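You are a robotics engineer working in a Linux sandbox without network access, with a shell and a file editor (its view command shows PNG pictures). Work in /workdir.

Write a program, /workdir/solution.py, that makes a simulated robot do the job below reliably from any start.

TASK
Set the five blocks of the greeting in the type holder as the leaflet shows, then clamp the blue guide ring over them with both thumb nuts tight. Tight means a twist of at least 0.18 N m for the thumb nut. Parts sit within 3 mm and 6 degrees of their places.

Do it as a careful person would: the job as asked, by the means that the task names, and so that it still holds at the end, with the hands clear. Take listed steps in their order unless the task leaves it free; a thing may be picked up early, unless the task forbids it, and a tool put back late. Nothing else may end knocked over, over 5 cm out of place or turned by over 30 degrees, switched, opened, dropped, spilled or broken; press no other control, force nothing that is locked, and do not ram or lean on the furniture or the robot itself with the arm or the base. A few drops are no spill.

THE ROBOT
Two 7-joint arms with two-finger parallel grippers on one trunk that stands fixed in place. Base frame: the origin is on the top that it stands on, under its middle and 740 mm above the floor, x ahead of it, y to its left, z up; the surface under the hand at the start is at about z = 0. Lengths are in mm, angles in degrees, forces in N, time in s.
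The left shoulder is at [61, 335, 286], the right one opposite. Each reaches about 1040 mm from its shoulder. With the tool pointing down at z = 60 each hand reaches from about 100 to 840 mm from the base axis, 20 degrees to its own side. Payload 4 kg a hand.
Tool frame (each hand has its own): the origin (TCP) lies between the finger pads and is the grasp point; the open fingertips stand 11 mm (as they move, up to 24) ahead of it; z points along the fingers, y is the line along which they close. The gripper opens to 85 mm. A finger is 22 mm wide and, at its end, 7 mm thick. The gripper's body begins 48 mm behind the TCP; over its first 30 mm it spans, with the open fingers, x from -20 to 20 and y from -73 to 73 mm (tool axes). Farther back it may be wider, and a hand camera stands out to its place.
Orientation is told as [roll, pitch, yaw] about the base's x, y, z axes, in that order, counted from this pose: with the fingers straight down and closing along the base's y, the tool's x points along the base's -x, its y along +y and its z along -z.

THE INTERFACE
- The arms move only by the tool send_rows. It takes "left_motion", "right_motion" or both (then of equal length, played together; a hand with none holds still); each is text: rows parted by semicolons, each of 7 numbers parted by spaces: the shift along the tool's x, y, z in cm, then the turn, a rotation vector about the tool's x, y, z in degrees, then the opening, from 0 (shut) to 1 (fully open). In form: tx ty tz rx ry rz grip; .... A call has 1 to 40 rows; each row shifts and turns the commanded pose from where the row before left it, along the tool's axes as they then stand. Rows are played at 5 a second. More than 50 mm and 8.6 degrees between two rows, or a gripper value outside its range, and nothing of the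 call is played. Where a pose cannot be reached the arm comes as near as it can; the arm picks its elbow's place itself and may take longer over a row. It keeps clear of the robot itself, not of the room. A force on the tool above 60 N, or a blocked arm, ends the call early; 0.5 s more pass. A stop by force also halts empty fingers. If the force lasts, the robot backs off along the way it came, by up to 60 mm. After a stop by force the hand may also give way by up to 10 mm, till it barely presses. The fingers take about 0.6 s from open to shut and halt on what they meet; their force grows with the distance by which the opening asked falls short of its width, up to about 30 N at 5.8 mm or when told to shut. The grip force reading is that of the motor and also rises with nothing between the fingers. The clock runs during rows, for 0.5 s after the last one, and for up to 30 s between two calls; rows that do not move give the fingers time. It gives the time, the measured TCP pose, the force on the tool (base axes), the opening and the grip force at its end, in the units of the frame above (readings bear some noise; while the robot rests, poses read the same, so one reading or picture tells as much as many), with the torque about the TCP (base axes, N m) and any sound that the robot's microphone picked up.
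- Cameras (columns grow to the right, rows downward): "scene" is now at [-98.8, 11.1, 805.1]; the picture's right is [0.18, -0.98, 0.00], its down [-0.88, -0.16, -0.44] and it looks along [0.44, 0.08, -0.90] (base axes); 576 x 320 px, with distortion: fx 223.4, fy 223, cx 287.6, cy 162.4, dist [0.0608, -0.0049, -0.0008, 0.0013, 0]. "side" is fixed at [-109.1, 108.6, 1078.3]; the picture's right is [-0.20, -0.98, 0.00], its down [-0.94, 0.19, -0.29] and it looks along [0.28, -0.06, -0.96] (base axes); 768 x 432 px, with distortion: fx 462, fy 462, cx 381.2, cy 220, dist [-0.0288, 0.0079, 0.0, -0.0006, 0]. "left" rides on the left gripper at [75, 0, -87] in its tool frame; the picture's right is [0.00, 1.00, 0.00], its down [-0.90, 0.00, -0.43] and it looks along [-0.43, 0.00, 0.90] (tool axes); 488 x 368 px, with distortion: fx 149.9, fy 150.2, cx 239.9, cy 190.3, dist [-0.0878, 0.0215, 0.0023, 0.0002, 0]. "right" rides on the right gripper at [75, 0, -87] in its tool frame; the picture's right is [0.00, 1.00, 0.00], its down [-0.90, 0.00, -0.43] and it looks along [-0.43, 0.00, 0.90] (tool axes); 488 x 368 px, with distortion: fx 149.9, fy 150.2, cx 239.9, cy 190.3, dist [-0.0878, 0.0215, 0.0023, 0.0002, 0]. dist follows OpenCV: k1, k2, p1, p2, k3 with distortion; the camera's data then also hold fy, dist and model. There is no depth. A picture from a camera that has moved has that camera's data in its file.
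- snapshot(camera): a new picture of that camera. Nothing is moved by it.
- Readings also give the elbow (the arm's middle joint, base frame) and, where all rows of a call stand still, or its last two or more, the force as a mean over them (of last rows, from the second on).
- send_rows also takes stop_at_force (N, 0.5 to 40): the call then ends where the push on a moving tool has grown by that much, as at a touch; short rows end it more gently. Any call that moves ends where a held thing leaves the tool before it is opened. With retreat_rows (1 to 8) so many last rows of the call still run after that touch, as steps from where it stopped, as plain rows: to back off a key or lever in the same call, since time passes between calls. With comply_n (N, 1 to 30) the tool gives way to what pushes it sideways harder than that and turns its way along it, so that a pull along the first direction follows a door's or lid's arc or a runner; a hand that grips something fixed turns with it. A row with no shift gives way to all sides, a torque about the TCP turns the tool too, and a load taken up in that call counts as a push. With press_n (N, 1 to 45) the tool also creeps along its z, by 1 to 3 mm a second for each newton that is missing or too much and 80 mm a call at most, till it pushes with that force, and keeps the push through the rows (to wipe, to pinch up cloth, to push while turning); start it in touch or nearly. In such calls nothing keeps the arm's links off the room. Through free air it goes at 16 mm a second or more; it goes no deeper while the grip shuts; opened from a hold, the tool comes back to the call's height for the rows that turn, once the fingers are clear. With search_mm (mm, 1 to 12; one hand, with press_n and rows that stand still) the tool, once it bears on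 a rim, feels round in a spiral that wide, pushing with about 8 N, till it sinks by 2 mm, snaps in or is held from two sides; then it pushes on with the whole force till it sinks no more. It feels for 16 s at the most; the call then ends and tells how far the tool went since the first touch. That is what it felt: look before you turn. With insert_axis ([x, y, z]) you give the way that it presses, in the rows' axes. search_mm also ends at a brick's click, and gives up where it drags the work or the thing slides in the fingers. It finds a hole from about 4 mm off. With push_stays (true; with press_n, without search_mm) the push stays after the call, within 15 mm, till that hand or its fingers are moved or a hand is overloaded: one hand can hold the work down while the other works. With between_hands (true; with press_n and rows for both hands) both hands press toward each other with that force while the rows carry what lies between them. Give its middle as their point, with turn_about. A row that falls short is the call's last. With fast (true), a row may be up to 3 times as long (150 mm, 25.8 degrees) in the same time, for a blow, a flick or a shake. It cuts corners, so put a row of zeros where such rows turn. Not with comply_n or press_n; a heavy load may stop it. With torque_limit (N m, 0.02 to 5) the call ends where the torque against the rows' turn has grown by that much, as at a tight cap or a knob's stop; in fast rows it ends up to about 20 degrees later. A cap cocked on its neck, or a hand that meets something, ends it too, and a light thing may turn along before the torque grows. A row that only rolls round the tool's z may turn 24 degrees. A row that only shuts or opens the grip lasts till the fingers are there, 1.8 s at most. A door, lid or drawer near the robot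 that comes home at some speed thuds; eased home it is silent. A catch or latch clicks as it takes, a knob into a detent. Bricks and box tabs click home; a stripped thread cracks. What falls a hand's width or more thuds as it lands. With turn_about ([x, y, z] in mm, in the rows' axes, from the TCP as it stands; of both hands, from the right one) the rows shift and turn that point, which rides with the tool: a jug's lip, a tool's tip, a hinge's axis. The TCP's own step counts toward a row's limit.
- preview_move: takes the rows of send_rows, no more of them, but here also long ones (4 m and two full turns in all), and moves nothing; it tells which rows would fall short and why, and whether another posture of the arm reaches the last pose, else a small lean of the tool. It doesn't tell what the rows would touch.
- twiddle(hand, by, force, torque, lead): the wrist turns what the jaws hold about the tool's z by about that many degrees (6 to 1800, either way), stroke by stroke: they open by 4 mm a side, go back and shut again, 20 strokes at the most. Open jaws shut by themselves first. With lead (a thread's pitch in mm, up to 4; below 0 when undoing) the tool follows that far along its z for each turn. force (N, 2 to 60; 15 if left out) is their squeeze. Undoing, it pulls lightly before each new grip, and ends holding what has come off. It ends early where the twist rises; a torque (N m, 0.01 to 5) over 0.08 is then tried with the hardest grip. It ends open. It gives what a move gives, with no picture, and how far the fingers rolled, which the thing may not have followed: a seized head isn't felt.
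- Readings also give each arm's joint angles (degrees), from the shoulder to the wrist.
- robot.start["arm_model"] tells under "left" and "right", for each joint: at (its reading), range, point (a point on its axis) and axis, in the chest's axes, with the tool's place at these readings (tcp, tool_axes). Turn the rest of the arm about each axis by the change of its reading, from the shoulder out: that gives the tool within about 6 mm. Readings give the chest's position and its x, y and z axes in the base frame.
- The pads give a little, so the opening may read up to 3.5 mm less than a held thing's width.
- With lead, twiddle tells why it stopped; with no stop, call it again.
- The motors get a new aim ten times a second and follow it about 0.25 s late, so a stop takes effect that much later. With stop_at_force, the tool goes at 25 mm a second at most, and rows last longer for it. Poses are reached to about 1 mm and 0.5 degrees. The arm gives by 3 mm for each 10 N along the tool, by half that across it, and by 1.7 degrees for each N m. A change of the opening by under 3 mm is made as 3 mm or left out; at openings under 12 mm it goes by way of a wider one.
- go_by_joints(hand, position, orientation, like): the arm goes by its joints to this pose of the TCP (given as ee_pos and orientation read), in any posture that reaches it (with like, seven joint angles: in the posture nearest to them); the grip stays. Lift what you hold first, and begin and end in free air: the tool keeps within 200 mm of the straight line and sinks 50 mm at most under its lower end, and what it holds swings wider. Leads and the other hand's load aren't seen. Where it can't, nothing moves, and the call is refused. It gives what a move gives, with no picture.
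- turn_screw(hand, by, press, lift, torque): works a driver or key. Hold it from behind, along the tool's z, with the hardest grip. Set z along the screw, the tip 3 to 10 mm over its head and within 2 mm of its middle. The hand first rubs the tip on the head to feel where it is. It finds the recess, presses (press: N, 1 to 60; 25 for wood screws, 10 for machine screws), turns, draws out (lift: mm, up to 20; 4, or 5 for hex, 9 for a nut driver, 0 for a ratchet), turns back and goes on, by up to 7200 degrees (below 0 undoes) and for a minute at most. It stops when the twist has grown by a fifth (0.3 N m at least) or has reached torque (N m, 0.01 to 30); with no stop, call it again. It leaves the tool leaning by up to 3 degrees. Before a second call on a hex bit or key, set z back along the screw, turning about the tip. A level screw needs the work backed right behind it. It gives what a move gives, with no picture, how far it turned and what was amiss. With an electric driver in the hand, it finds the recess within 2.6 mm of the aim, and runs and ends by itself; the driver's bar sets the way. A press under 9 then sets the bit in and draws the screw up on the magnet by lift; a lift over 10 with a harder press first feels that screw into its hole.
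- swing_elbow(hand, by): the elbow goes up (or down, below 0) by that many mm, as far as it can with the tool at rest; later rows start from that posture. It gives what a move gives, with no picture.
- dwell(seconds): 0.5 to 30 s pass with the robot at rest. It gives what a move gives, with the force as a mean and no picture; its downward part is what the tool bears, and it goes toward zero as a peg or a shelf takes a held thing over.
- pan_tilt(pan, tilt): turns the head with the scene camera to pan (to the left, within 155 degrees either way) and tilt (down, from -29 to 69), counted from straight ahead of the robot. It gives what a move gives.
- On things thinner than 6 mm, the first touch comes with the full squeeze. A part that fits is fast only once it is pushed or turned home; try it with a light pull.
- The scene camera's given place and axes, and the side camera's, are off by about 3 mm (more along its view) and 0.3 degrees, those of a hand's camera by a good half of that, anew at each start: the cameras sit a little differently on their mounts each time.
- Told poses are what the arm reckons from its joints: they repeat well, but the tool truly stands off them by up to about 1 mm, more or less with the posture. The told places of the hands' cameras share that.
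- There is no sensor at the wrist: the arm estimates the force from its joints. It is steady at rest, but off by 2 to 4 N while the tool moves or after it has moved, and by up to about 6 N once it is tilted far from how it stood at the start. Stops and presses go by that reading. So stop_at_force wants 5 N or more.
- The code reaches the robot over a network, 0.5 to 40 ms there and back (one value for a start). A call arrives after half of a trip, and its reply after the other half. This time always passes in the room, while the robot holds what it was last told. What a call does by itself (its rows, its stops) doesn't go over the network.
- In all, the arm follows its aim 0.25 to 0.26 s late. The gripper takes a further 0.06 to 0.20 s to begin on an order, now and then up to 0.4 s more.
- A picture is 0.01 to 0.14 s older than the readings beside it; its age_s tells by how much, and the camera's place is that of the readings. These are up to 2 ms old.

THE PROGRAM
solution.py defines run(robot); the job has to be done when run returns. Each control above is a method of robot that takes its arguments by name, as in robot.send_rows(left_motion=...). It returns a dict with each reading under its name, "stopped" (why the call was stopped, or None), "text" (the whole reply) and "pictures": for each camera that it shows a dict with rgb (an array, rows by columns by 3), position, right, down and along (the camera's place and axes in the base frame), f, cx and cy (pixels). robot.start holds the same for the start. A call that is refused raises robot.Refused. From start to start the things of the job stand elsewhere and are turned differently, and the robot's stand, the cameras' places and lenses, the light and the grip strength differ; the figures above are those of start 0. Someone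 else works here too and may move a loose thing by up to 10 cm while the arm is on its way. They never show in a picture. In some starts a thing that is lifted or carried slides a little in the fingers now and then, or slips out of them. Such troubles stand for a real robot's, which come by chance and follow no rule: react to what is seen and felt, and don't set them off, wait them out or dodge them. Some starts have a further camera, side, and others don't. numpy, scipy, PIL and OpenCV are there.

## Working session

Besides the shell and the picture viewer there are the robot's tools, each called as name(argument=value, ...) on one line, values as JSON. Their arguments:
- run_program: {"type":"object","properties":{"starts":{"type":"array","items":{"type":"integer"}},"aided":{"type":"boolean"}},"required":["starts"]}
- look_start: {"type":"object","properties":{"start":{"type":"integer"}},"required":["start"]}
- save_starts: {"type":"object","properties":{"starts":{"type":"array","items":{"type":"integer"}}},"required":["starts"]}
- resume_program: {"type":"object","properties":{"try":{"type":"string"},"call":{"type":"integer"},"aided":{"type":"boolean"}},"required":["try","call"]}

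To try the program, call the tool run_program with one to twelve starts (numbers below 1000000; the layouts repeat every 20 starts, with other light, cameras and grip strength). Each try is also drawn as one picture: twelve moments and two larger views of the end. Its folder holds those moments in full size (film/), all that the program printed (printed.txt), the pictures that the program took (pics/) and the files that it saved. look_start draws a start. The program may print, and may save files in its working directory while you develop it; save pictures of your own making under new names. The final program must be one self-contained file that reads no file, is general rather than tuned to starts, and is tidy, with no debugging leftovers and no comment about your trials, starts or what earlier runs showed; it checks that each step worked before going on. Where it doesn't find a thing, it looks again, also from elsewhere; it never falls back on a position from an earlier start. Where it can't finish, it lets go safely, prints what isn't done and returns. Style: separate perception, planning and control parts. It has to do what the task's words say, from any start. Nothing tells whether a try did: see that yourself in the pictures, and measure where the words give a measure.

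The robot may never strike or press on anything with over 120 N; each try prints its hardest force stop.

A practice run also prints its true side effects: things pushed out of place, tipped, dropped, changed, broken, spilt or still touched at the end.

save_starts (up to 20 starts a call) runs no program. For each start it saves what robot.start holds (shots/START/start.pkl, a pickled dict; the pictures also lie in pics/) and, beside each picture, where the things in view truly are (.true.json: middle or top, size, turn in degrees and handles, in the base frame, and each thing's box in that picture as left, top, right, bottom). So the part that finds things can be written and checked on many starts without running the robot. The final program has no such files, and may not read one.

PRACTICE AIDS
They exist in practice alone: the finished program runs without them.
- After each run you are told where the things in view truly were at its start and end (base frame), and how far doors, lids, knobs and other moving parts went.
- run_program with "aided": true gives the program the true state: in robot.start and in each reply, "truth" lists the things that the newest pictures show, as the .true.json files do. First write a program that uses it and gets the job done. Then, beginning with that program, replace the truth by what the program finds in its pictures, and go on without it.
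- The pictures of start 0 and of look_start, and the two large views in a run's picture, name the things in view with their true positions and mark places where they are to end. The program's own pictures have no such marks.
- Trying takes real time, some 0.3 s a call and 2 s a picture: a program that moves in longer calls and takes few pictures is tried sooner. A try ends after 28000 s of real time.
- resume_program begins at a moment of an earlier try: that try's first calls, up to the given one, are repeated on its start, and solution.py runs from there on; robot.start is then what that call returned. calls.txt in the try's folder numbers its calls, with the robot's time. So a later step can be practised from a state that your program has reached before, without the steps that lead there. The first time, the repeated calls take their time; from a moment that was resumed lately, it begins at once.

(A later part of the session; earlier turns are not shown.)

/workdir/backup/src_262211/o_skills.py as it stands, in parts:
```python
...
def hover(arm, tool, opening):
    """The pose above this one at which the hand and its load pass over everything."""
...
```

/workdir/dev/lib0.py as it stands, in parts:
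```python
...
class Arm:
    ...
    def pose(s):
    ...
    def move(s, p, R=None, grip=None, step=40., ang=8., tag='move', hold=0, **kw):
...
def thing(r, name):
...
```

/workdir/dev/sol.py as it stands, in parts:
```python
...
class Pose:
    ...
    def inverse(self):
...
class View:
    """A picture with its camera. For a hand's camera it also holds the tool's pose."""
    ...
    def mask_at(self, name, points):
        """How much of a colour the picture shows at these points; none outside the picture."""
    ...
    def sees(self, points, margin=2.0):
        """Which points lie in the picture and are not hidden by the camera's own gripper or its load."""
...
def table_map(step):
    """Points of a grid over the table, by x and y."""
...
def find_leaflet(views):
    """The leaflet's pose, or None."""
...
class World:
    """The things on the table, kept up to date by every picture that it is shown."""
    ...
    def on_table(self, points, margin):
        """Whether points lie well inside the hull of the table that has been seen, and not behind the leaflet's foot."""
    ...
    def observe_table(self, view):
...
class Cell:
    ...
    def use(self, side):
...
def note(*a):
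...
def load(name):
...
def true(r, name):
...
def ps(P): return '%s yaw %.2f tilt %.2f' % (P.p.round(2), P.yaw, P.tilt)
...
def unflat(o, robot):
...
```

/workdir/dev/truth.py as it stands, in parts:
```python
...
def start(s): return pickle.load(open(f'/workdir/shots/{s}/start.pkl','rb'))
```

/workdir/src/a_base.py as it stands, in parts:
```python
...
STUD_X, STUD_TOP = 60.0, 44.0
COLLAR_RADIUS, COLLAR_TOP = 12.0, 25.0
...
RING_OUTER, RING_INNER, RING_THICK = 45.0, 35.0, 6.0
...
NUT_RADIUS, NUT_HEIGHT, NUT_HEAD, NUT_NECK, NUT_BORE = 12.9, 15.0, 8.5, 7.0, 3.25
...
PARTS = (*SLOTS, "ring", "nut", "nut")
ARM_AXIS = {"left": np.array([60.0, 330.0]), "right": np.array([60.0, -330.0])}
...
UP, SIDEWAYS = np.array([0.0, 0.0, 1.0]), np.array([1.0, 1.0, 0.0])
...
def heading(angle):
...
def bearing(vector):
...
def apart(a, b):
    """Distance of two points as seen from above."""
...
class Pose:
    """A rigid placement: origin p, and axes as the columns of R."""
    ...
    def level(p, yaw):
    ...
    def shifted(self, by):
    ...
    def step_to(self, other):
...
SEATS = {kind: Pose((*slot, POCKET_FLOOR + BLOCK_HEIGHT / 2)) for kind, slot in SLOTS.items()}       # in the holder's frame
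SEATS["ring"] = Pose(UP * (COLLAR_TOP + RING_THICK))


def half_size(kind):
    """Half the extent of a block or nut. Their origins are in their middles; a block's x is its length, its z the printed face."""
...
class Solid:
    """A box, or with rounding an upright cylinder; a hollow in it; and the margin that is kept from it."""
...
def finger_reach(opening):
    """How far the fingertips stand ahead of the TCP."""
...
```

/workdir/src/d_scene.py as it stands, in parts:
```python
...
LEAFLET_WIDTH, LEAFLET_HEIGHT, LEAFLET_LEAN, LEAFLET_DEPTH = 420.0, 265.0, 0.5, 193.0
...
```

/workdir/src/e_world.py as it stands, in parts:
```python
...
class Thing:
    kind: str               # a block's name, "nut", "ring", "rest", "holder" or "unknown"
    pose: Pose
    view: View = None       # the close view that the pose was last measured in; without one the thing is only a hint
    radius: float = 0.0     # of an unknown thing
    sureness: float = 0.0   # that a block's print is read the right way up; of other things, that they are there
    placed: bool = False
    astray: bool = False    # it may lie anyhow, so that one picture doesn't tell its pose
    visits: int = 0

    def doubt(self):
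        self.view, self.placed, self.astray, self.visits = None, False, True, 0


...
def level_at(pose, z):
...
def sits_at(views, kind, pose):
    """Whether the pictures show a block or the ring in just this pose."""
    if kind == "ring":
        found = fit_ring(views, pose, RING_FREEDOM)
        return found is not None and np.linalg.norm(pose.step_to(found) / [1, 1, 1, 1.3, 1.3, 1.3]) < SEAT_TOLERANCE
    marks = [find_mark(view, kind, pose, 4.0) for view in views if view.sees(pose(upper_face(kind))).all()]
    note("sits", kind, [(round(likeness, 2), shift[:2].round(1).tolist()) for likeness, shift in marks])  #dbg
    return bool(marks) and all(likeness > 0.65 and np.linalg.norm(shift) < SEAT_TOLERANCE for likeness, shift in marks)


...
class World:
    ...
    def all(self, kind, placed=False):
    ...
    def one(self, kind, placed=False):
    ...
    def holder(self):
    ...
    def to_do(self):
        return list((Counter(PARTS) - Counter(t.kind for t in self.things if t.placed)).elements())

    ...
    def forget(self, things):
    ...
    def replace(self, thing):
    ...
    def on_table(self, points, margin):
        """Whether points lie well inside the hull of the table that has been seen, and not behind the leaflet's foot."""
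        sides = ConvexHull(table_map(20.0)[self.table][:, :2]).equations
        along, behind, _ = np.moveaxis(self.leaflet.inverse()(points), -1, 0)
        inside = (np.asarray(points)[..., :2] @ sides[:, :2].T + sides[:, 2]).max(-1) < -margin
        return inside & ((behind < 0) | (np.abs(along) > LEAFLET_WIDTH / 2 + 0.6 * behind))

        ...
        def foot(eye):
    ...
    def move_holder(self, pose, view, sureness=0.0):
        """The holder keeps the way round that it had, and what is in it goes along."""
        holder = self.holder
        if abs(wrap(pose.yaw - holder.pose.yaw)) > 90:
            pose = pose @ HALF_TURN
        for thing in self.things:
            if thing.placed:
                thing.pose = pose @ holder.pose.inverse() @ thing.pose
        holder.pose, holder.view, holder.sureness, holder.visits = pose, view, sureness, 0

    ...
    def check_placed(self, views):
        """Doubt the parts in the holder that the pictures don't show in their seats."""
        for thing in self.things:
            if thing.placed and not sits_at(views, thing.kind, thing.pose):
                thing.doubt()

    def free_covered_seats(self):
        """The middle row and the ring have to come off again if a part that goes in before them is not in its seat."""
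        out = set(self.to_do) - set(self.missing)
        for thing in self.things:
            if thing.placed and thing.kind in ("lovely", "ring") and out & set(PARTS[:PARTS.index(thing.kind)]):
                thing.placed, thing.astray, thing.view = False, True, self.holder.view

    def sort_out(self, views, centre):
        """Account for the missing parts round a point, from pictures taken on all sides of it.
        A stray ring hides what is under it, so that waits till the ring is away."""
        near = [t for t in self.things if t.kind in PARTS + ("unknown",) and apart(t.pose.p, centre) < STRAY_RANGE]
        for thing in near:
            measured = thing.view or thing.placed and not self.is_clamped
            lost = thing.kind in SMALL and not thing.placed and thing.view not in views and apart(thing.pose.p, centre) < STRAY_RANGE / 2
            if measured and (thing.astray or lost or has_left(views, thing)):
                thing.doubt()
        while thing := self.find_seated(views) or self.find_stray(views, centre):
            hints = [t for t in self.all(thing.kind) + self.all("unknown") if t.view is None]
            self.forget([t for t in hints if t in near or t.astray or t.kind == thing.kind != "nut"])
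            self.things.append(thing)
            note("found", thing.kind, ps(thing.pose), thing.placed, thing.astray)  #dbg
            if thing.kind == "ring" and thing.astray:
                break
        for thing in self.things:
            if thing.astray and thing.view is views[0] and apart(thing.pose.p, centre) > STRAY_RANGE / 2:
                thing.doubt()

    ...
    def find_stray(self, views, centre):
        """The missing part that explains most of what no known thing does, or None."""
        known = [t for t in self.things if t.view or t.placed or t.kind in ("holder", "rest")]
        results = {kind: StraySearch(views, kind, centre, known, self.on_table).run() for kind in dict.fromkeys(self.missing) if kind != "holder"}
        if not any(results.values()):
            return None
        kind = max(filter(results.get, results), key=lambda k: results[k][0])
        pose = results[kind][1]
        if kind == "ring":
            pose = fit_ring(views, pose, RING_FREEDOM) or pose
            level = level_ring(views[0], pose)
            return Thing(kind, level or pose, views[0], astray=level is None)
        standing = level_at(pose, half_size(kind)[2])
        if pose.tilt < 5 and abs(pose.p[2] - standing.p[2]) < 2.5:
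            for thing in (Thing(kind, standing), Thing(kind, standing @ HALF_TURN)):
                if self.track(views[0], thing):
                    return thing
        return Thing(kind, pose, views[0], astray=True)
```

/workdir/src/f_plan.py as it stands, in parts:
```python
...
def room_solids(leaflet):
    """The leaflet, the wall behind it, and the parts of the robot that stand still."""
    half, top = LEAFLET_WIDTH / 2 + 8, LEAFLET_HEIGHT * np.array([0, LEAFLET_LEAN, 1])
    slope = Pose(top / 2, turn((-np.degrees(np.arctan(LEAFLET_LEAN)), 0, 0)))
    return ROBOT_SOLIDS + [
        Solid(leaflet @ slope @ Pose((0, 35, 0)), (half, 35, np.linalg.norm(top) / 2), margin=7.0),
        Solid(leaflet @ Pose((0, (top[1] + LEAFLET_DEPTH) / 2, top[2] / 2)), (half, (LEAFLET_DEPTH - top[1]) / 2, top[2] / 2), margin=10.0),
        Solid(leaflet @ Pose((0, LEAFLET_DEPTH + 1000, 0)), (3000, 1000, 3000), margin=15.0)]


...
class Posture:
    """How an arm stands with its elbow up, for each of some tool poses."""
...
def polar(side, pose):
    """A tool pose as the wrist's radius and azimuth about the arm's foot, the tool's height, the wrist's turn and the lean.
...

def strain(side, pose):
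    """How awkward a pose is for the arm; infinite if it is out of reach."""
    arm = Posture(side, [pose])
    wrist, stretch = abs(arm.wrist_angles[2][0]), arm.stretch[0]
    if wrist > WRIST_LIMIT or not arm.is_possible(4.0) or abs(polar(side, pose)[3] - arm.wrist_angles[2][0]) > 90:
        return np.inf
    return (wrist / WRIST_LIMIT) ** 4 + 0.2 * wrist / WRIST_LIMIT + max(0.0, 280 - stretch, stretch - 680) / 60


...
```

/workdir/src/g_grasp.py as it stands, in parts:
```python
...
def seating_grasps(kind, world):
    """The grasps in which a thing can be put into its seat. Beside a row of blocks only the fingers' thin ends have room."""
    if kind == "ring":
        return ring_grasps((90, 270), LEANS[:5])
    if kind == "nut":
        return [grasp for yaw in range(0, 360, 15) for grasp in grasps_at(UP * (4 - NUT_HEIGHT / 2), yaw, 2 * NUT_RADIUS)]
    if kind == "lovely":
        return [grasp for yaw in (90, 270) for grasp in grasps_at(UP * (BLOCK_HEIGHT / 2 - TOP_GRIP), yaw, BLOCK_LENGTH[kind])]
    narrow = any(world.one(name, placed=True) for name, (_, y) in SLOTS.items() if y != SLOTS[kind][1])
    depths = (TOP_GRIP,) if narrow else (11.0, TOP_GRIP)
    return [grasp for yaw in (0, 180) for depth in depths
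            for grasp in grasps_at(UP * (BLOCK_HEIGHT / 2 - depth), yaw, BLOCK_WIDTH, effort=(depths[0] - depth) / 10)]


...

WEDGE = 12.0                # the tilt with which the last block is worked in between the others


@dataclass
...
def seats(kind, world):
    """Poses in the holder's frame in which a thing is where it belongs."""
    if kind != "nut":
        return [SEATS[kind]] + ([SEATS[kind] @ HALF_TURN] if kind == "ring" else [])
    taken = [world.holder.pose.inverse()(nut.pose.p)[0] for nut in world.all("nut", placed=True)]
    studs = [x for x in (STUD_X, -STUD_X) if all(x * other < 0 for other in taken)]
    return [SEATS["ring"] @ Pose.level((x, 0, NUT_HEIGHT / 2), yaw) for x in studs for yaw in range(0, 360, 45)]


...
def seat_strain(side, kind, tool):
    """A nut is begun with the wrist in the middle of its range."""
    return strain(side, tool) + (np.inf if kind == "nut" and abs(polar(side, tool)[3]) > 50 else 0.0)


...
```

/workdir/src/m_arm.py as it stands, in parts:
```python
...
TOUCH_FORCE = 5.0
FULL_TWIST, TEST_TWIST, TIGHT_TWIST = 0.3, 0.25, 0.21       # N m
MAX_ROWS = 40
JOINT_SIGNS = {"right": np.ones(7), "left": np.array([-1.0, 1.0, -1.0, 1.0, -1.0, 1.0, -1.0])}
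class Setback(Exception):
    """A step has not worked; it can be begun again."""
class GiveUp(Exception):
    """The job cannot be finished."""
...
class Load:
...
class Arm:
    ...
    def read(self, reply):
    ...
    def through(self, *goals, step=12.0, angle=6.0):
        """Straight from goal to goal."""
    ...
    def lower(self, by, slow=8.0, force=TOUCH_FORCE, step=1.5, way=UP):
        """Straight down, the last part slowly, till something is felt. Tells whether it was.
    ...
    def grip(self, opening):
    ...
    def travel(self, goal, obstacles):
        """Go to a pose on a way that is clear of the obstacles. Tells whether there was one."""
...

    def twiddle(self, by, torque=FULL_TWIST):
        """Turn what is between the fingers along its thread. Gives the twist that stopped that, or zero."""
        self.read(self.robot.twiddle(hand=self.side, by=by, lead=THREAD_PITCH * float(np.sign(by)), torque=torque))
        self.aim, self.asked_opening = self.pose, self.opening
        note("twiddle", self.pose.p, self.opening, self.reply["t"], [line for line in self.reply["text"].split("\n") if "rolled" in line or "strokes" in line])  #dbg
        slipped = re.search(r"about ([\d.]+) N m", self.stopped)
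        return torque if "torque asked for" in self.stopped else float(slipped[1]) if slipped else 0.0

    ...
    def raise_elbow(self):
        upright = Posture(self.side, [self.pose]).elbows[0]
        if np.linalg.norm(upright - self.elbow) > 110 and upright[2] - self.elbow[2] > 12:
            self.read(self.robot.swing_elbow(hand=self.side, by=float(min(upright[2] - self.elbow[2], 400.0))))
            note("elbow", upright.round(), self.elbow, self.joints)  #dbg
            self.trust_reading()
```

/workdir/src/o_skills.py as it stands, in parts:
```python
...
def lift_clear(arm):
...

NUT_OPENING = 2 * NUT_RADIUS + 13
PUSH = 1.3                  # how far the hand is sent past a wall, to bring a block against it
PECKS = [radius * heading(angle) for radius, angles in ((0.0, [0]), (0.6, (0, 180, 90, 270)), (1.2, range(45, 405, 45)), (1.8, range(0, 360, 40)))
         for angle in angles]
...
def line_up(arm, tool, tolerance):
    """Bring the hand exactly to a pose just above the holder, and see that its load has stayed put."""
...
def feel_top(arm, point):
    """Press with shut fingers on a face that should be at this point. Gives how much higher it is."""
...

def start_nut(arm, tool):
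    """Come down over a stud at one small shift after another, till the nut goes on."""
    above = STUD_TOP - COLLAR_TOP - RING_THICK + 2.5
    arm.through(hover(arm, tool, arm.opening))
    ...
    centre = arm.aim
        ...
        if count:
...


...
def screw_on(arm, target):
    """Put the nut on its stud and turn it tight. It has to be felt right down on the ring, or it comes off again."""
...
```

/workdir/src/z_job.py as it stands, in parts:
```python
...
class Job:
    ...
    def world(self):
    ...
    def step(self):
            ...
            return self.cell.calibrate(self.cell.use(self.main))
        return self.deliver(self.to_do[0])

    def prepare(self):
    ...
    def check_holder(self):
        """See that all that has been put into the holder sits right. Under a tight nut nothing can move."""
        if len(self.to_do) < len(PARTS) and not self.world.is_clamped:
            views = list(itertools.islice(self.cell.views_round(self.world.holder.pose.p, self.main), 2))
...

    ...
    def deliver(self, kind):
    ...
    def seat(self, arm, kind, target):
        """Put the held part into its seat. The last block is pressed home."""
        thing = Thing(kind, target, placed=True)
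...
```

View /workdir/dev/v.png

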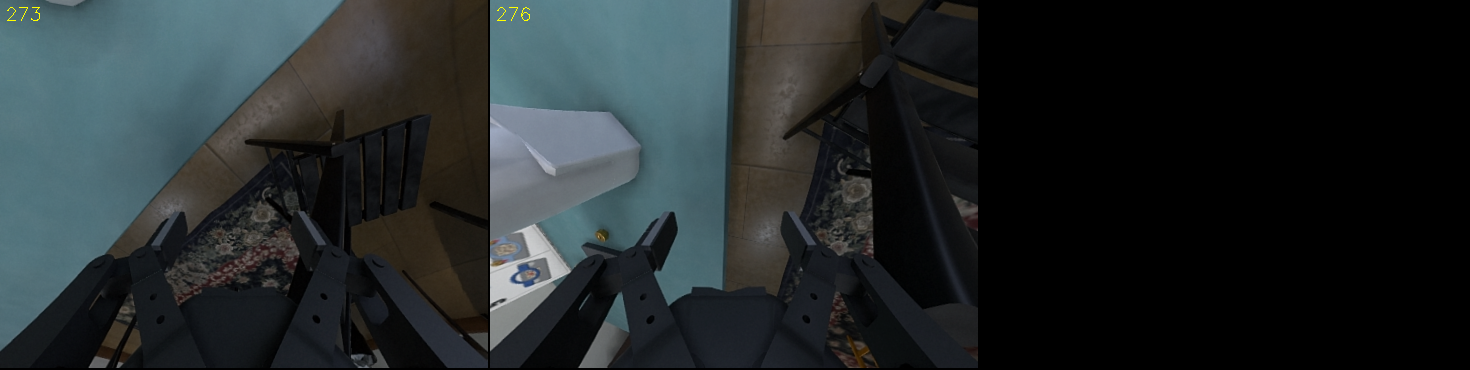

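```bash
cd /workdir; cat > dev/tmap.py <<'E'
import sys,glob; sys.path.insert(0,'dev')
from sol import *
import cv2
ims=[]
for a in sys.argv[1:]:
    d=glob.glob('runs/%s*'%a)[0]
    f=sorted(glob.glob(d+'/cp*.pkl'),key=lambda s:int(s.split('cp')[-1][:-4]))
    f=[x for x in f if int(x.split('cp')[-1][:-4])<=280][-1]
    class R: Refused=Exception
    job=unflat(pickle.load(open(f,'rb')),R)
    w=job.cell.world; m=table_map(20.0)
    inside=w.on_table(m,0.0)
    im=np.dstack([w.table*200,inside*100+w.table*100,inside*100]).astype(np.uint8)
    i,j=np.unravel_index(np.argmin(np.linalg.norm(m,axis=-1)),m.shape[:2]); im[i,j]=(0,0,255)
    pts=m[w.table]; print(a,f,m[0,0],m[-1,-1],m[1,0],'minx',pts[:,0].min(), ps(w.leaflet))
    ims.append(cv2.resize(im,None,fx=4,fy=4,interpolation=cv2.INTER_NEAREST))
while len(ims)%4: ims.append(ims[0]*0)
cv2.imwrite('dev/v.png',np.vstack([np.hstack(ims[i:i+4]) for i in range(0,len(ims),4)]))
E
python3 dev/tmap.py 029_start4 029_start2 029_start3 029_start9 029_start15 029_start21 029_start24 029_start25; cat src/d_scene.py; ls shots | tr '\n' ' '
```

```text
029_start4 runs/029_start4/cp278.pkl [-120. -800.    0.] [940. 840.   0.] [-100. -800.    0.] minx -120.0 [484.4  213.35  -0.  ] yaw -131.68 tilt 0.00
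029_start2 runs/029_start2/cp251.pkl [-120. -800.    0.] [940. 840.   0.] [-100. -800.    0.] minx -120.0 [469.6  -6.    0. ] yaw -92.55 tilt 0.00
029_start3 runs/029_start3/cp274.pkl [-120. -800.    0.] [940. 840.   0.] [-100. -800.    0.] minx -120.0 [375.59  -6.76  -0.  ] yaw -131.96 tilt 0.00
029_start9 runs/029_start9/cp273.pkl [-120. -800.    0.] [940. 840.   0.] [-100. -800.    0.] minx -120.0 [526.44 268.84   0.  ] yaw -89.88 tilt 0.00
029_start15 runs/029_start15/cp279.pkl [-120. -800.    0.] [940. 840.   0.] [-100. -800.    0.] minx -120.0 [528.74 140.11   0.  ] yaw -134.86 tilt 0.00
029_start21 runs/029_start21/cp259.pkl [-120. -800.    0.] [940. 840.   0.] [-100. -800.    0.] minx -120.0 [443.3  -12.61   0.  ] yaw -132.11 tilt 0.00
029_start24 runs/029_start24/cp269.pkl [-120. -800.    0.] [940. 840.   0.] [-100. -800.    0.] minx -120.0 [484.43 212.22   0.  ] yaw -132.02 tilt 0.00
029_start25 runs/029_start25/cp271.pkl [-120. -800.    0.] [940. 840.   0.] [-100. -800.    0.] minx -120.0 [542.91  76.49   0.  ] yaw -135.78 tilt 0.00
# ======================================================================================
# Perception: finding things on the table
# ======================================================================================

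LEAFLET_WIDTH, LEAFLET_HEIGHT, LEAFLET_LEAN, LEAFLET_DEPTH = 420.0, 265.0, 0.5, 193.0
MAP_LOW, MAP_HIGH = np.array([-120.0, -800.0]), np.array([950.0, 850.0])


def table_map(step):
    """Points of a grid over the table, by x and y."""
    xs, ys = (np.arange(low, high, step) for low, high in zip(MAP_LOW, MAP_HIGH))
    return np.stack([*np.meshgrid(xs, ys, indexing="ij"), np.zeros((len(xs), len(ys)))], -1)


def box_kernel(boxes, yaw, step):
    """A filter over the table map that takes the mean over turned boxes (x from, x to, y from, y to)."""
    reach = int(max(np.hypot(max(-b[0], b[1]), max(-b[2], b[3])) for b in boxes) / step) + 1
    grid = np.stack([*np.meshgrid(*[np.arange(-reach, reach + 1) * step] * 2, indexing="ij")], -1)
    x, y = np.moveaxis(grid @ turn(UP * yaw)[:2, :2], -1, 0)
    inside = sum((x >= b[0]) & (x <= b[1]) & (y >= b[2]) & (y <= b[3]) for b in boxes)
    return (inside / inside.sum()).astype(np.float32)


def best_places(score_at, yaws, grid, count):
    """The highest peaks of a score over the table map and a list of turns."""
    scores = np.array([score_at(yaw) for yaw in yaws])
    best, which = scores.max(0), scores.argmax(0)
    peaks = np.argwhere(best == ndimage.maximum_filter(best, 7))
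    peaks = sorted(map(tuple, peaks), key=lambda at: -best[at])[:count]
    return [(Pose.level(grid[at], yaws[which[at]]), float(best[at])) for at in peaks]


def leaflet_points(xs, heights):
    """Points on the leaflet's face. Its origin is the middle of its foot, and its y points to the wall."""
    return np.array([(x, z * LEAFLET_LEAN, z) for x in xs for z in heights])


def leaflet_score(views, pose):
    """High where the table is seen all round the leaflet's face but never through it, and the face is printed paper."""
    half = LEAFLET_WIDTH / 2
    along = np.linspace(6 - half, half - 6, 22)
    face = np.vstack([leaflet_points(along, (7, 14, 60, 110, 160, 240)), leaflet_points(along[[0, -1]], range(20, 160, 12))])
    foot = np.array([(x, -y, 0) for x in along for y in (5, 12)])
    beside = leaflet_points((-half - 6, -half - 16, half + 6, half + 16), (5, 20, 35, 50, 65, 80))

    def table_at(points):
        return np.max([view.mask_at("table", pose(points)) for view in views], 0).mean()

    def printed(view):
        paper, ink = (view.mask_at(name, pose(face)).mean() for name in ("paper", "print"))
        return min(paper / 0.3, ink / 0.1, 1.0)

    return table_at(foot) + 0.5 * table_at(beside) - 3 * table_at(face) + 0.7 * max(map(printed, views))


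def find_leaflet(views):
    """The leaflet's pose, or None."""
    step, half = 8.0, LEAFLET_WIDTH / 2
    grid = table_map(step)
    table = np.max([view.mask_at("table", grid) for view in views], 0)
    ahead = (grid[..., 0] > 200) & (np.linalg.norm(grid, axis=-1) < 850)

    def score_at(yaw):
        front, back, ends = (cv2.filter2D(table, -1, box_kernel(boxes, yaw, step)) for boxes in (
            [(-half, half, -24, 0)], [(-half, half, 0, 50)], [(-half - 40, -half, 0, 30), (half, half + 40, 0, 30)]))
        return (front + 0.4 * ends - 2 * back) * ahead * (grid @ heading(yaw + 90) > 0)

    found = []
    for pose, _ in best_places(score_at, np.arange(-170.0, -8.0, 3.0), grid, 8):
        score = leaflet_score(views, pose)
        for size in (16, 8, 8, 4, 4, 2, 2):
            for move in (*np.eye(3), *-np.eye(3)):
                tried = pose @ Pose.level((2 * size * move[0], size * move[1], 0), size * move[2] / 4)
                new = leaflet_score(views, tried)
                if new > score:
                    pose, score = tried, new
        found.append((score, pose))
    score, pose = max(found, key=lambda f: f[0])
    return pose if score > 1.45 else None


def guess_holder(view):
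    """Rough poses of dark plates of the holder's size with table round them, the likeliest first."""
    step, (a, b) = 6.0, np.array(PLATE) / 2
    grid = table_map(step) + UP * PLATE_TOP * 0.7
    table, grey = view.mask_at("table", grid), view.mask_at("dark", grid)

    def score_at(yaw):
        inside = cv2.filter2D(grey - table, -1, box_kernel([(-a, a, -b, b)], yaw, step))
        rim = [(-a, a, b, b + 18), (-a, a, -b - 18, -b), (a, a + 18, -b, b), (-a - 18, -a, -b, b)]
        return inside + cv2.filter2D(table - grey, -1, box_kernel(rim, yaw, step))

    return [(pose.shifted(-UP * pose.p[2]), score) for pose, score in best_places(score_at, np.arange(0.0, 180.0, 6.0), grid, 2) if score > 1.0]


@dataclass
class Island:
    """A patch of one colour in a picture."""
    pixels: np.ndarray
    places: np.ndarray      # of its pixels, on a level plane
    area: float             # mm^2
    shore: float            # share of the pixels round it that show the table
    whole: bool             # neither cut by the picture's border nor by the gripper

    @property
    def centre(self):
        return self.places.mean(0)

    @property
    def radius(self):
        return float(np.linalg.norm(self.places - self.centre, axis=1).max())


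def islands(view, colour, z, known=()):
    """The patches of a colour, apart from what lies within the hulls of the known point sets."""
    labels, _ = ndimage.label(view.masks[colour] * (1 - (view.shadow(known) | view.blind)), np.ones((3, 3)))
    found = []
    for number, (rows, columns) in enumerate(ndimage.find_objects(labels), 1):
        window = tuple(slice(max(s.start - 5, 0), s.stop + 5) for s in (rows, columns))
        own = labels[window] == number
        if not 3 <= own.sum() <= 20000:
            continue
        corner = np.array([window[1].start, window[0].start])
        pixels = np.argwhere(own)[:, ::-1] + corner
        if view.rays(pixels)[:, 2].max() > -0.35:
            continue
        places = view.on_level(pixels, z)
        steps = view.on_level(pixels.mean(0) + np.array([[0, 0], [1, 0], [0, 1]]), z)
        area = len(pixels) * abs(np.cross(steps[1] - steps[0], steps[2] - steps[0])[2])
        distance = ndimage.distance_transform_edt(~ndimage.binary_fill_holes(own))
        shore = view.masks["table"][window][(distance > 2) & (distance <= 4)]
        found.append(Island(pixels, places, area, float(shore.mean()) if shore.size else 0.0, bool(view.sees(places, 0.0).all())))
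    return found


def guess_ring(view, z):
    """Rough poses of blue patches of the ring's size."""
    poses = []
    for island in islands(view, "blue", z):
        if island.area > 2200 and 55 < island.radius < 110 and island.shore > 0.2:
            spread = island.places[:, :2] - island.centre[:2]
            poses.append(Pose.level(island.centre, bearing(np.linalg.svd(spread, full_matrices=False)[2][0])))
    return poses


def small_things(view, known=()):
    """Patches of wood or brass that are of a block's or a nut's size and stand on the table."""
    return [island for island in islands(view, "warm", 12.0, known)
            if 70 < island.area < 4500 and island.radius < 70 and island.shore > 0.3]


0 1 10 11 12 13 14 15 16 17 18 19 2 3 4 5 6 7 8 9 
```

View /workdir/dev/v.png

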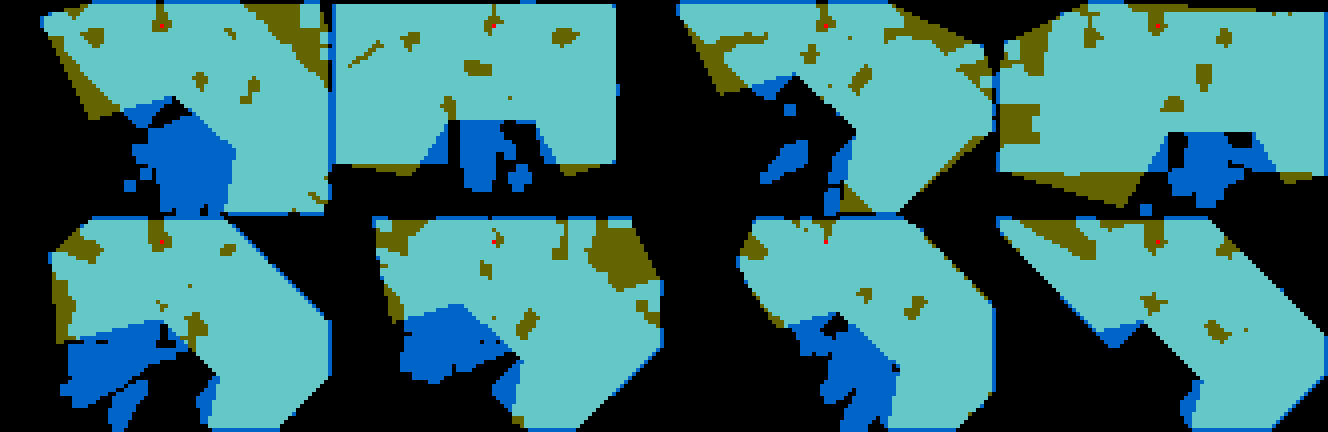

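```bash
cd /workdir; cat > dev/tdepth.py <<'E'
import sys,glob,json; sys.path.insert(0,'dev')
from sol import *
for s in range(20):
    T={}
    for f in glob.glob('shots/%d/pics/*.true.json'%s):
        j=json.load(open(f)); j=j if isinstance(j,list) else j.get('things',j)
        for t in j: T[(t['name'],tuple(t['centre']))]=t
    st=pickle.load(open('shots/%d/start.pkl'%s,'rb'))
    views=[View(p) for p in st['pictures'].values()]
    L=find_leaflet(views); w=World(L)
    for v in views: w.observe_table(v)
    loc=np.array([L.inverse()(np.array(k[1],float)) for k in T if 'leaf' not in k[0]])
    cells=L.inverse()(table_map(20.0)[w.table])
    h,e=np.histogram(-cells[:,1],np.arange(0,900,20.))
    edge=e[1:][h>0.2*h.max()].max()
    print(s,'yaw %.0f'%L.yaw,'depth',(-loc[:,1]).min().round(),(-loc[:,1]).max().round(),'along',loc[:,0].min().round(),loc[:,0].max().round(),'edge',edge,'all',(-cells[:,1]).max().round(), h[24:36], 'ends',np.percentile(cells[cells[:,1]<0,0],[0,1,99,100]).round(), sorted({k[0] for k in T}) if s==0 else '')
E
python3 dev/tdepth.py
```

```text
0 yaw -87 depth 56.0 393.0 along -290.0 110.0 edge 620.0 all 620.0 [66 67 68 67 54 38 14  0  0  0  0  0] ends [-649. -631.  752.  771.] ['day type block', 'guide ring', 'have type block', 'heart type block', 'leaflet', 'lovely type block', 'ring rest', 'shortest type block', 'thumb nut', 'type holder']
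1 yaw -132 depth 56.0 418.0 along -279.0 217.0 edge 580.0 all 582.0 [48 41 43 39 19  2  0  0  0  0  0  0] ends [-675. -660.  714.  788.] 
2 yaw -92 depth 48.0 416.0 along -183.0 207.0 edge 600.0 all 600.0 [67 68 68 66 44 23  0  0  0  0  0  0] ends [-609. -585.  797.  816.] 
3 yaw -132 depth 50.0 320.0 along -292.0 216.0 edge 560.0 all 573.0 [37 41 34 33  6  0  0  0  0  0  0  0] ends [-660. -641.  651.  739.] 
4 yaw -132 depth 59.0 289.0 along -326.0 279.0 edge 540.0 all 559.0 [32 30 28 14  0  0  0  0  0  0  0  0] ends [-621. -601.  733.  802.] 
5 yaw -136 depth 62.0 335.0 along -198.0 239.0 edge 600.0 all 587.0 [55 44 44 48 26 20  0  0  0  0  0  0] ends [-624. -608.  762.  804.] 
6 yaw -88 depth 92.0 433.0 along -374.0 145.0 edge 600.0 all 602.0 [53 60 64 65 55 32  3  0  0  0  0  0] ends [-680. -663.  688.  700.] 
7 yaw -132 depth 55.0 251.0 along -295.0 283.0 edge 580.0 all 595.0 [44 41 39 36 28 10  0  0  0  0  0  0] ends [-587. -561.  657.  691.] 
8 yaw -136 depth 83.0 451.0 along -233.0 254.0 edge 600.0 all 592.0 [46 45 44 41 41 20  0  0  0  0  0  0] ends [-603. -588.  509.  532.] 
9 yaw -90 depth 47.0 394.0 along -342.0 176.0 edge 600.0 all 584.0 [52 49 53 53 53 38  0  0  0  0  0  0] ends [-584. -584.  836.  996.] 
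10 yaw -134 depth 109.0 337.0 along -269.0 308.0 edge 580.0 all 584.0 [57 36 51 36 42 10  0  0  0  0  0  0] ends [-567. -563.  792.  837.] 
11 yaw -141 depth 97.0 408.0 along -38.0 374.0 edge 560.0 all 576.0 [43 34 29 20  8  0  0  0  0  0  0  0] ends [-495. -470.  714.  757.] 
12 yaw -134 depth 41.0 349.0 along -240.0 209.0 edge 580.0 all 588.0 [42 45 37 37 27  2  0  0  0  0  0  0] ends [-672. -656.  620.  678.] 
13 yaw -137 depth 73.0 330.0 along -204.0 245.0 edge 600.0 all 597.0 [42 39 35 39 31 21  0  0  0  0  0  0] ends [-615. -603.  626.  710.] 
14 yaw -40 depth 43.0 422.0 along -184.0 207.0 edge 580.0 all 603.0 [38 37 38 33 26 12  2  0  0  0  0  0] ends [-617. -519.  779.  828.] 
15 yaw -136 depth 74.0 264.0 along -241.0 238.0 edge 580.0 all 592.0 [30 42 32 29 34  9  0  0  0  0  0  0] ends [-602. -587.  742.  798.] 
16 yaw -133 depth 56.0 355.0 along -245.0 103.0 edge 580.0 all 577.0 [43 39 37 37 21  0  0  0  0  0  0  0] ends [-740. -721.  598.  667.] 
17 yaw -136 depth -11.0 340.0 along -203.0 327.0 edge 560.0 all 561.0 [43 49 29 33  3  0  0  0  0  0  0  0] ends [-502. -486.  701.  745.] 
18 yaw -93 depth 99.0 386.0 along -295.0 288.0 edge 600.0 all 599.0 [56 58 55 33 28 18  0  0  0  0  0  0] ends [-585. -566.  783.  802.] 
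19 yaw -136 depth 57.0 371.0 along -304.0 223.0 edge 580.0 all 584.0 [48 38 40 35 30  9  0  0  0  0  0  0] ends [-630. -611.  587.  617.] 
```

```bash
cd /workdir; cat > dev/tmap.py <<'E'
import sys,glob; sys.path.insert(0,'dev')
from sol import *
import cv2
ims=[]
for d in sorted(glob.glob('runs/02[129]*')):
    f=sorted(glob.glob(d+'/cp*.pkl'),key=lambda s:int(s.split('cp')[-1][:-4]))
    if not f: continue
    f=f[-1]
    class R: Refused=Exception
    job=unflat(pickle.load(open(f,'rb')),R)
    w=job.cell.world; m=table_map(20.0); raw=w.table
    front=w.leaflet.inverse()(m)[...,1]<0
    lab,n=ndimage.label(ndimage.binary_opening(raw&front,np.ones((5,5))))
    w.table=lab==np.bincount(lab[lab>0]).argmax()
    inside=w.on_table(m,0.0)
    depth=-w.leaflet.inverse()(m[w.table])[:,1].min()
    out=-w.leaflet.inverse()(m)[...,1]>depth+10
    im=np.dstack([raw*200,inside*100+raw*100,inside*100+out*120]).astype(np.uint8)
    print(d,depth.round())
    ims.append(np.pad(cv2.resize(im,None,fx=3,fy=3,interpolation=cv2.INTER_NEAREST),((3,3),(3,3),(0,0)),constant_values=255))
while len(ims)%5: ims.append(ims[0]*0)
cv2.imwrite('dev/v.png',np.vstack([np.hstack(ims[i:i+5]) for i in range(0,len(ims),5)]))
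E
python3 dev/tmap.py
```

```text
runs/021_start14 653.0
runs/021_start15 599.0
runs/021_start17 574.0
runs/021_start18 607.0
runs/022_start19 589.0
runs/022_start21 747.0
runs/022_start22 618.0
runs/022_start23 577.0
runs/022_start24 596.0
runs/022_start25 608.0
runs/022_start29 651.0
runs/022_start6 652.0
runs/029_start15 586.0
runs/029_start2 601.0
runs/029_start21 624.0
runs/029_start24 584.0
runs/029_start25 603.0
runs/029_start3 595.0
runs/029_start4 858.0
runs/029_start9 650.0
```

View /workdir/dev/v.png

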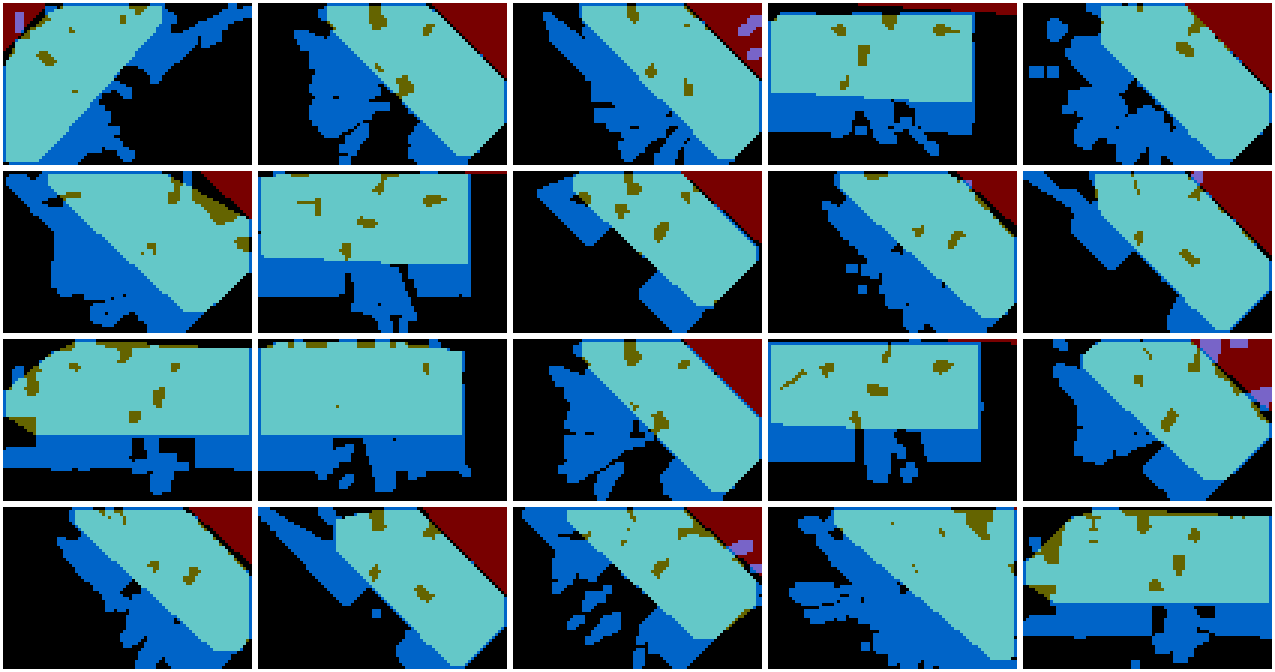

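```bash
cd /workdir; cp -r src backup/src_$(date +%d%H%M); python3 - <<'E'
import re
def sub(f,a,b,n=1):
    s=open(f).read(); assert s.count(a)>=1,(f,a); assert n!=1 or s.count(a)==1,(f,a,s.count(a)); open(f,'w').write(s.replace(a,b))

# table front
sub('src/d_scene.py','''LEAFLET_WIDTH, LEAFLET_HEIGHT, LEAFLET_LEAN, LEAFLET_DEPTH = 420.0, 265.0, 0.5, 193.0
''','''LEAFLET_WIDTH, LEAFLET_HEIGHT, LEAFLET_LEAN, LEAFLET_DEPTH = 420.0, 265.0, 0.5, 193.0
TABLE_FRONT = 590.0         # from the leaflet's foot to the table's front edge
''')
sub('src/e_world.py','''        """Whether points lie well inside the hull of the table that has been seen, and not behind the leaflet's foot."""''',
'''        """Whether points lie well inside the hull of the table that has been seen, and neither at its front edge nor behind the leaflet's foot."""''')
sub('src/e_world.py','''        return inside & ((behind < 0) |''','''        return inside & (behind > margin + 25 - TABLE_FRONT) & ((behind < 0) |''')
sub('src/f_plan.py','''    """The leaflet, the wall behind it, and the parts of the robot that stand still."""''',
'''    """The leaflet, the wall behind it, the room that chairs may take up at the table, and the parts of the robot that stand still."""''')
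sub('src/f_plan.py','''(3000, 1000, 3000), margin=15.0)]''','''(3000, 1000, 3000), margin=15.0),
        Solid(leaflet @ Pose((0, -TABLE_FRONT - 1010, 0)), (3000, 1000, 300))]''')

# nuts: world
sub('src/a_base.py','''SEATS["ring"] = Pose(UP * (COLLAR_TOP + RING_THICK))
''','''SEATS["ring"] = Pose(UP * (COLLAR_TOP + RING_THICK))
NUT_SEATS = [SEATS["ring"] @ Pose((x, 0, NUT_HEIGHT / 2)) for x in (STUD_X, -STUD_X)]
''')
sub('src/e_world.py','''    placed: bool = False
''','''    placed: bool = False
    loose: bool = False     # a nut on its stud that has not been felt to be tight
''')
sub('src/e_world.py','''        self.view, self.placed, self.astray, self.visits = None, False, True, 0''','''        self.view, self.placed, self.loose, self.astray, self.visits = None, False, False, True, 0''')
sub('src/e_world.py','''    """Whether the pictures show a block or the ring in just this pose."""
''','''    """Whether the pictures show a block or the ring in just this pose, or a nut on the stud there."""
    if kind == "nut":
        points = pose([8.0 * heading(angle) + UP * (NUT_HEIGHT / 2 + 1) for angle in range(0, 360, 20)])
        note("sits nut", [(view.mask_at("warm", points).sum().round(1), view.sees(points).sum()) for view in views])  #dbg
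        return sum(view.mask_at("warm", points).sum() - 0.7 * view.sees(points).sum() for view in views) > 0
''')
sub('src/e_world.py','''Counter(t.kind for t in self.things if t.placed)).elements())''','''Counter(t.kind for t in self.things if t.placed and not t.loose)).elements())''')
sub('src/e_world.py','''    @property
    def is_clamped(self):
        return self.one("nut", placed=True) is not None
''','''    @property
    def unsecured(self):
        """The parts in the holder that a hand may shift. Under a nut nothing can move."""
        return [t for t in self.things if t.placed and (t.loose or not self.all("nut", placed=True))]

    @property
    def free_studs(self):
        """The seats, in the holder's frame, that have no nut yet."""
        return [seat for seat in NUT_SEATS if all(apart(nut.pose.p, self.holder.pose(seat.p)) > STUD_X for nut in self.all("nut", placed=True))]
''')
sub('src/e_world.py','''        for thing in self.things:
            if thing.placed and not sits_at(views, thing.kind, thing.pose):''','''        for thing in self.unsecured:
            if not sits_at(views, thing.kind, thing.pose):''')
sub('src/e_world.py','''            measured = thing.view or thing.placed and not self.is_clamped''','''            measured = thing.view or thing in self.unsecured''')
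sub('src/e_world.py','''        standing = level_at(pose, half_size(kind)[2])
''','''        for seat in self.free_studs if kind == "nut" and self.one("ring", placed=True) else ():
            if apart(pose.p, self.holder.pose(seat.p)) < 8.0:
                return Thing(kind, self.holder.pose @ seat, placed=True, loose=True)
        standing = level_at(pose, half_size(kind)[2])
''')
sub('src/g_grasp.py','''    taken = [world.holder.pose.inverse()(nut.pose.p)[0] for nut in world.all("nut", placed=True)]
    studs = [x for x in (STUD_X, -STUD_X) if all(x * other < 0 for other in taken)]
    return [SEATS["ring"] @ Pose.level((x, 0, NUT_HEIGHT / 2), yaw) for x in studs for yaw in range(0, 360, 45)]
''','''    return [Pose.level(seat.p, yaw) for seat in world.free_studs for yaw in range(0, 360, 45)]
''')
sub('src/g_grasp.py','''WEDGE = 12.0                # the tilt with which the last block is worked in between the others
''','''WEDGE = 12.0                # the tilt with which the last block is worked in between the others
STROKE = 180.0              # by which a nut is turned at a time
''')
sub('src/g_grasp.py','''    """A nut is begun with the wrist in the middle of its range."""
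    return strain(side, tool) + (np.inf if kind == "nut" and abs(polar(side, tool)[3]) > 50 else 0.0)''','''    """A nut is begun with the wrist turned back for the first stroke."""
    return strain(side, tool) + (np.inf if kind == "nut" and abs(polar(side, tool)[3] - STROKE / 2) > 30 else 0.0)''')
sub('src/f_plan.py','''def strain(side, pose):''','''def upright(side, point, wrist):
    """The tool pointing straight down at a point, with the wrist turned so."""
    return Pose.tool(point, wrist + bearing(point[:2] - ARM_AXIS[side]) - 180.0)


def strain(side, pose):''')

# arm
sub('src/m_arm.py','''FULL_TWIST, TEST_TWIST, TIGHT_TWIST = 0.3, 0.25, 0.21       # N m
''','')
sub('src/m_arm.py','''    def twiddle(self, by, torque=FULL_TWIST):
        """Turn what is between the fingers along its thread. Gives the twist that stopped that, or zero."""
''','''    def wind(self, point, wrist):
        """Bring the upright hand to a point near by, and turn it till the wrist stands so."""
        self.through(*(upright(self.side, point, turned) for turned in np.linspace(self.wrist, wrist, 4)[1:]), angle=8.0)

    def twiddle(self, by, torque):
        """Turn what is between the fingers along its thread. Gives the twist that stopped that, or zero."""
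''')
s=open('src/m_arm.py').read()
s=s.replace('''        upright = Posture(self.side, [self.pose]).elbows[0]
        if np.linalg.norm(upright - self.elbow) > 110 and upright[2] - self.elbow[2] > 12:
            self.read(self.robot.swing_elbow(hand=self.side, by=float(min(upright[2] - self.elbow[2], 400.0))))
            note("elbow", upright.round(),''','''        highest = Posture(self.side, [self.pose]).elbows[0]
        if np.linalg.norm(highest - self.elbow) > 110 and highest[2] - self.elbow[2] > 12:
            self.read(self.robot.swing_elbow(hand=self.side, by=float(min(highest[2] - self.elbow[2], 400.0))))
            note("elbow", highest.round(),''')
s=s.replace('''self.pose.p, self.opening, self.reply["t"], [line''','''self.pose.p, self.opening, self.reply["t"], [line''').replace('''"strokes" in line])  #dbg''','''"strokes" in line], self.joints.round())  #dbg''')
open('src/m_arm.py','w').write(s)

s=open('src/o_skills.py').read()
s=s.replace('''NUT_OPENING = 2 * NUT_RADIUS + 13
''','')
i=s.index('def start_nut(arm, tool):')
s=s[:i]+'''# ======================================================================================
# Control: the nuts
# ======================================================================================

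NUT_OPENING = 2 * NUT_RADIUS + 13
NUT_GRIP = UP * (finger_reach(2 * NUT_RADIUS) - 2.5)        # from the middle of a nut to the TCP that turns it
MOST_STROKES = 16
SNUG_TWIST, TIGHT_TWIST, UNDOING_TWIST = 0.15, 0.21, 1.0    # N m
TEST_TWISTS = (0.3, 0.25, 0.25, 0.22, 0.22, 0.22)           # the fingers may slip before the higher ones are reached


def start_nut(arm, target):
    """Come down over a stud at one small shift after another, till the nut goes on. Gives the pose in which it will be tight."""
    tool, above = target @ arm.load.hold.inverse(), STUD_TOP - COLLAR_TOP - RING_THICK + 2.5
    arm.through(hover(arm, tool, arm.opening))
    line_up(arm, tool.shifted(UP * above), 0.35)
    centre = arm.aim
    for count, shift in enumerate(PECKS):
        if count:
            start = centre.shifted(shift)
            arm.through(arm.aim.shifted(UP * (centre.p[2] + 3 - arm.aim.p[2])), start.shifted(UP * 3), start, step=4.0)
        arm.lower(above, above)
        note("peck", shift[:2].round(1), tool.step_to(arm.pose).round(1))  #dbg
        if centre.p[2] - arm.pose.p[2] > 7.0:
            hold, arm.load = arm.load.hold, None
            return level_at(arm.pose @ hold, target.p[2])
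    raise Setback("the nut does not go onto its stud")


def reach_round(cell, arm, nut):
    """Bring the open fingers down round a nut that is on its stud."""
    tool = upright(arm.side, nut.p + NUT_GRIP, 0.0)
    arm.grip(NUT_OPENING)
    if not cell.travel(arm, [hover(arm, tool, NUT_OPENING)]):
        raise Setback("no way to the nut")
    if arm.lower(arm.aim.p[2] - tool.p[2], 20.0) and arm.pose.p[2] > tool.p[2] + 2.0:
        raise Setback("the fingers met something over the nut")


def stroke(arm, nut, by, torque):
    """Turn a nut with the wrist in the middle of its range: open fingers go back first. Gives the twist that stopped that, or zero."""
    if arm.opening > NUT_OPENING - 6:
        arm.wind(nut.p + NUT_GRIP, by / 2)
    twist = arm.twiddle(by, torque)
    if arm.opening < 2 * NUT_RADIUS - 2.5:
        raise Setback("the nut has left the fingers")
    return twist


def turn_tight(arm, nut):
    """Turn a nut down, and try it till the twist has twice shown that it is tight. Tells whether it has shown that at all."""
    try:
        snug = any(stroke(arm, nut, STROKE, SNUG_TWIST) for _ in range(MOST_STROKES))
        proofs = (torque for torque in TEST_TWISTS if snug and stroke(arm, nut, STROKE / 2, torque) >= TIGHT_TWIST)
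        return bool(list(itertools.islice(proofs, 2)))
    finally:
        arm.grip(NUT_OPENING)
        lift_clear(arm)


def unscrew(arm, nut):
    """Take the nut between the fingers off its stud."""
    try:
        for _ in range(MOST_STROKES):
            stroke(arm, nut, -STROKE, UNDOING_TWIST)
            if "come off" in arm.stopped:
                grasp = seating_grasps("nut", None)[0]
                arm.load = Load("nut", grasp, grasp.tool.inverse(), True)
                return
        raise GiveUp("a nut goes neither right down nor off again")
    finally:
        arm.grip(0.0 if arm.load else NUT_OPENING)
'''
open('src/o_skills.py','w').write(s)

sub('src/z_job.py','''        """See that all that has been put into the holder sits right. Under a tight nut nothing can move."""
        if len(self.to_do) < len(PARTS) and not self.world.is_clamped:''','''        """See that all that has been put into the holder sits right."""
        if self.world.unsecured:''')
sub('src/z_job.py','''        return self.deliver(self.to_do[0])
''','''        if not self.world.free_studs:
            return self.retighten(min(self.world.unsecured, key=lambda nut: nut.visits))
        return self.deliver(self.to_do[0])
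''')
sub('src/z_job.py','''        if kind == "nut":
            screw_on(arm, target)
        elif kind == "ring":''','''        if kind == "nut":
            thing.pose, thing.loose = start_nut(arm, target), True
        elif kind == "ring":''')
sub('src/z_job.py','''        """Put the held part into its seat. The last block is pressed home."""''','''        """Put the held part into its seat. The last block is pressed home, and a nut is tightened."""''')
sub('src/z_job.py','''            thing.doubt()

    def recover(self):''','''            thing.doubt()
        if kind == "nut":
            self.tighten(arm, thing)

    def tighten(self, arm, nut):
        """The nut between the fingers has to be felt right down on the ring, or it comes off again."""
        self.checked = False
        nut.visits += 1
        tight = turn_tight(arm, nut.pose)
        if feel_top(arm, nut.pose(UP * NUT_HEIGHT / 2)) > 2.5:
            reach_round(self.cell, arm, nut.pose)
            unscrew(arm, nut.pose)
            self.world.forget([nut])
            raise Setback("the nut does not go right down")
        nut.loose = not tight

    def retighten(self, nut):
        if nut.visits > 3:
            raise GiveUp("a nut could not be felt to be tight")
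        arm = self.cell.use(self.main)
        self.checked = False
        reach_round(self.cell, arm, nut.pose)
        self.tighten(arm, nut)

    def recover(self):''')
E
grep -n "is_clamped\|upright" src/*.py | cut -c1-140; ./build.sh dev
```

```text
src/a_base.py:171:    """A box, or with rounding an upright cylinder; a hollow in it; and the margin that is kept from it."""
src/c_block.py:242:    """Refine the pose of an upright block or nut. Gives the pose and the misfit."""
src/c_block.py:278:    """(likeness, name, pose) of upright blocks near a point of the plane of their faces, the best first."""
src/e_world.py:35:    """(kind, pose, misfit) of the upright block or nut that best explains an island or a part of it."""
src/f_plan.py:7:LEAST_SLANT = 9.0           # of the upper arm; where it stands upright, the shoulder may turn over
src/f_plan.py:119:def upright(side, point, wrist):
src/g_grasp.py:22:        """Quarter turns that the thing is from upright when it has been set down."""
src/g_grasp.py:54:    """The grasps in which an upright thing can be set down elsewhere on the table."""
src/g_grasp.py:252:    """Whether a thing that lies so can be given a quarter turn toward upright on the spot."""
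src/g_grasp.py:259:    """A move that puts a stray on a free spot: upright, or so that the next move can turn it toward that. Or None."""
src/m_arm.py:180:        """Bring the upright hand to a point near by, and turn it till the wrist stands so."""
src/m_arm.py:181:        self.through(*(upright(self.side, point, turned) for turned in np.linspace(self.wrist, wrist, 4)[1:]), angle=8.0)
src/o_skills.py:211:    note("upright", slot.place.round(1), arm.reply[arm.side + "_wrist_force"])  #dbg
src/o_skills.py:303:    tool = upright(arm.side, nut.p + NUT_GRIP, 0.0)
```

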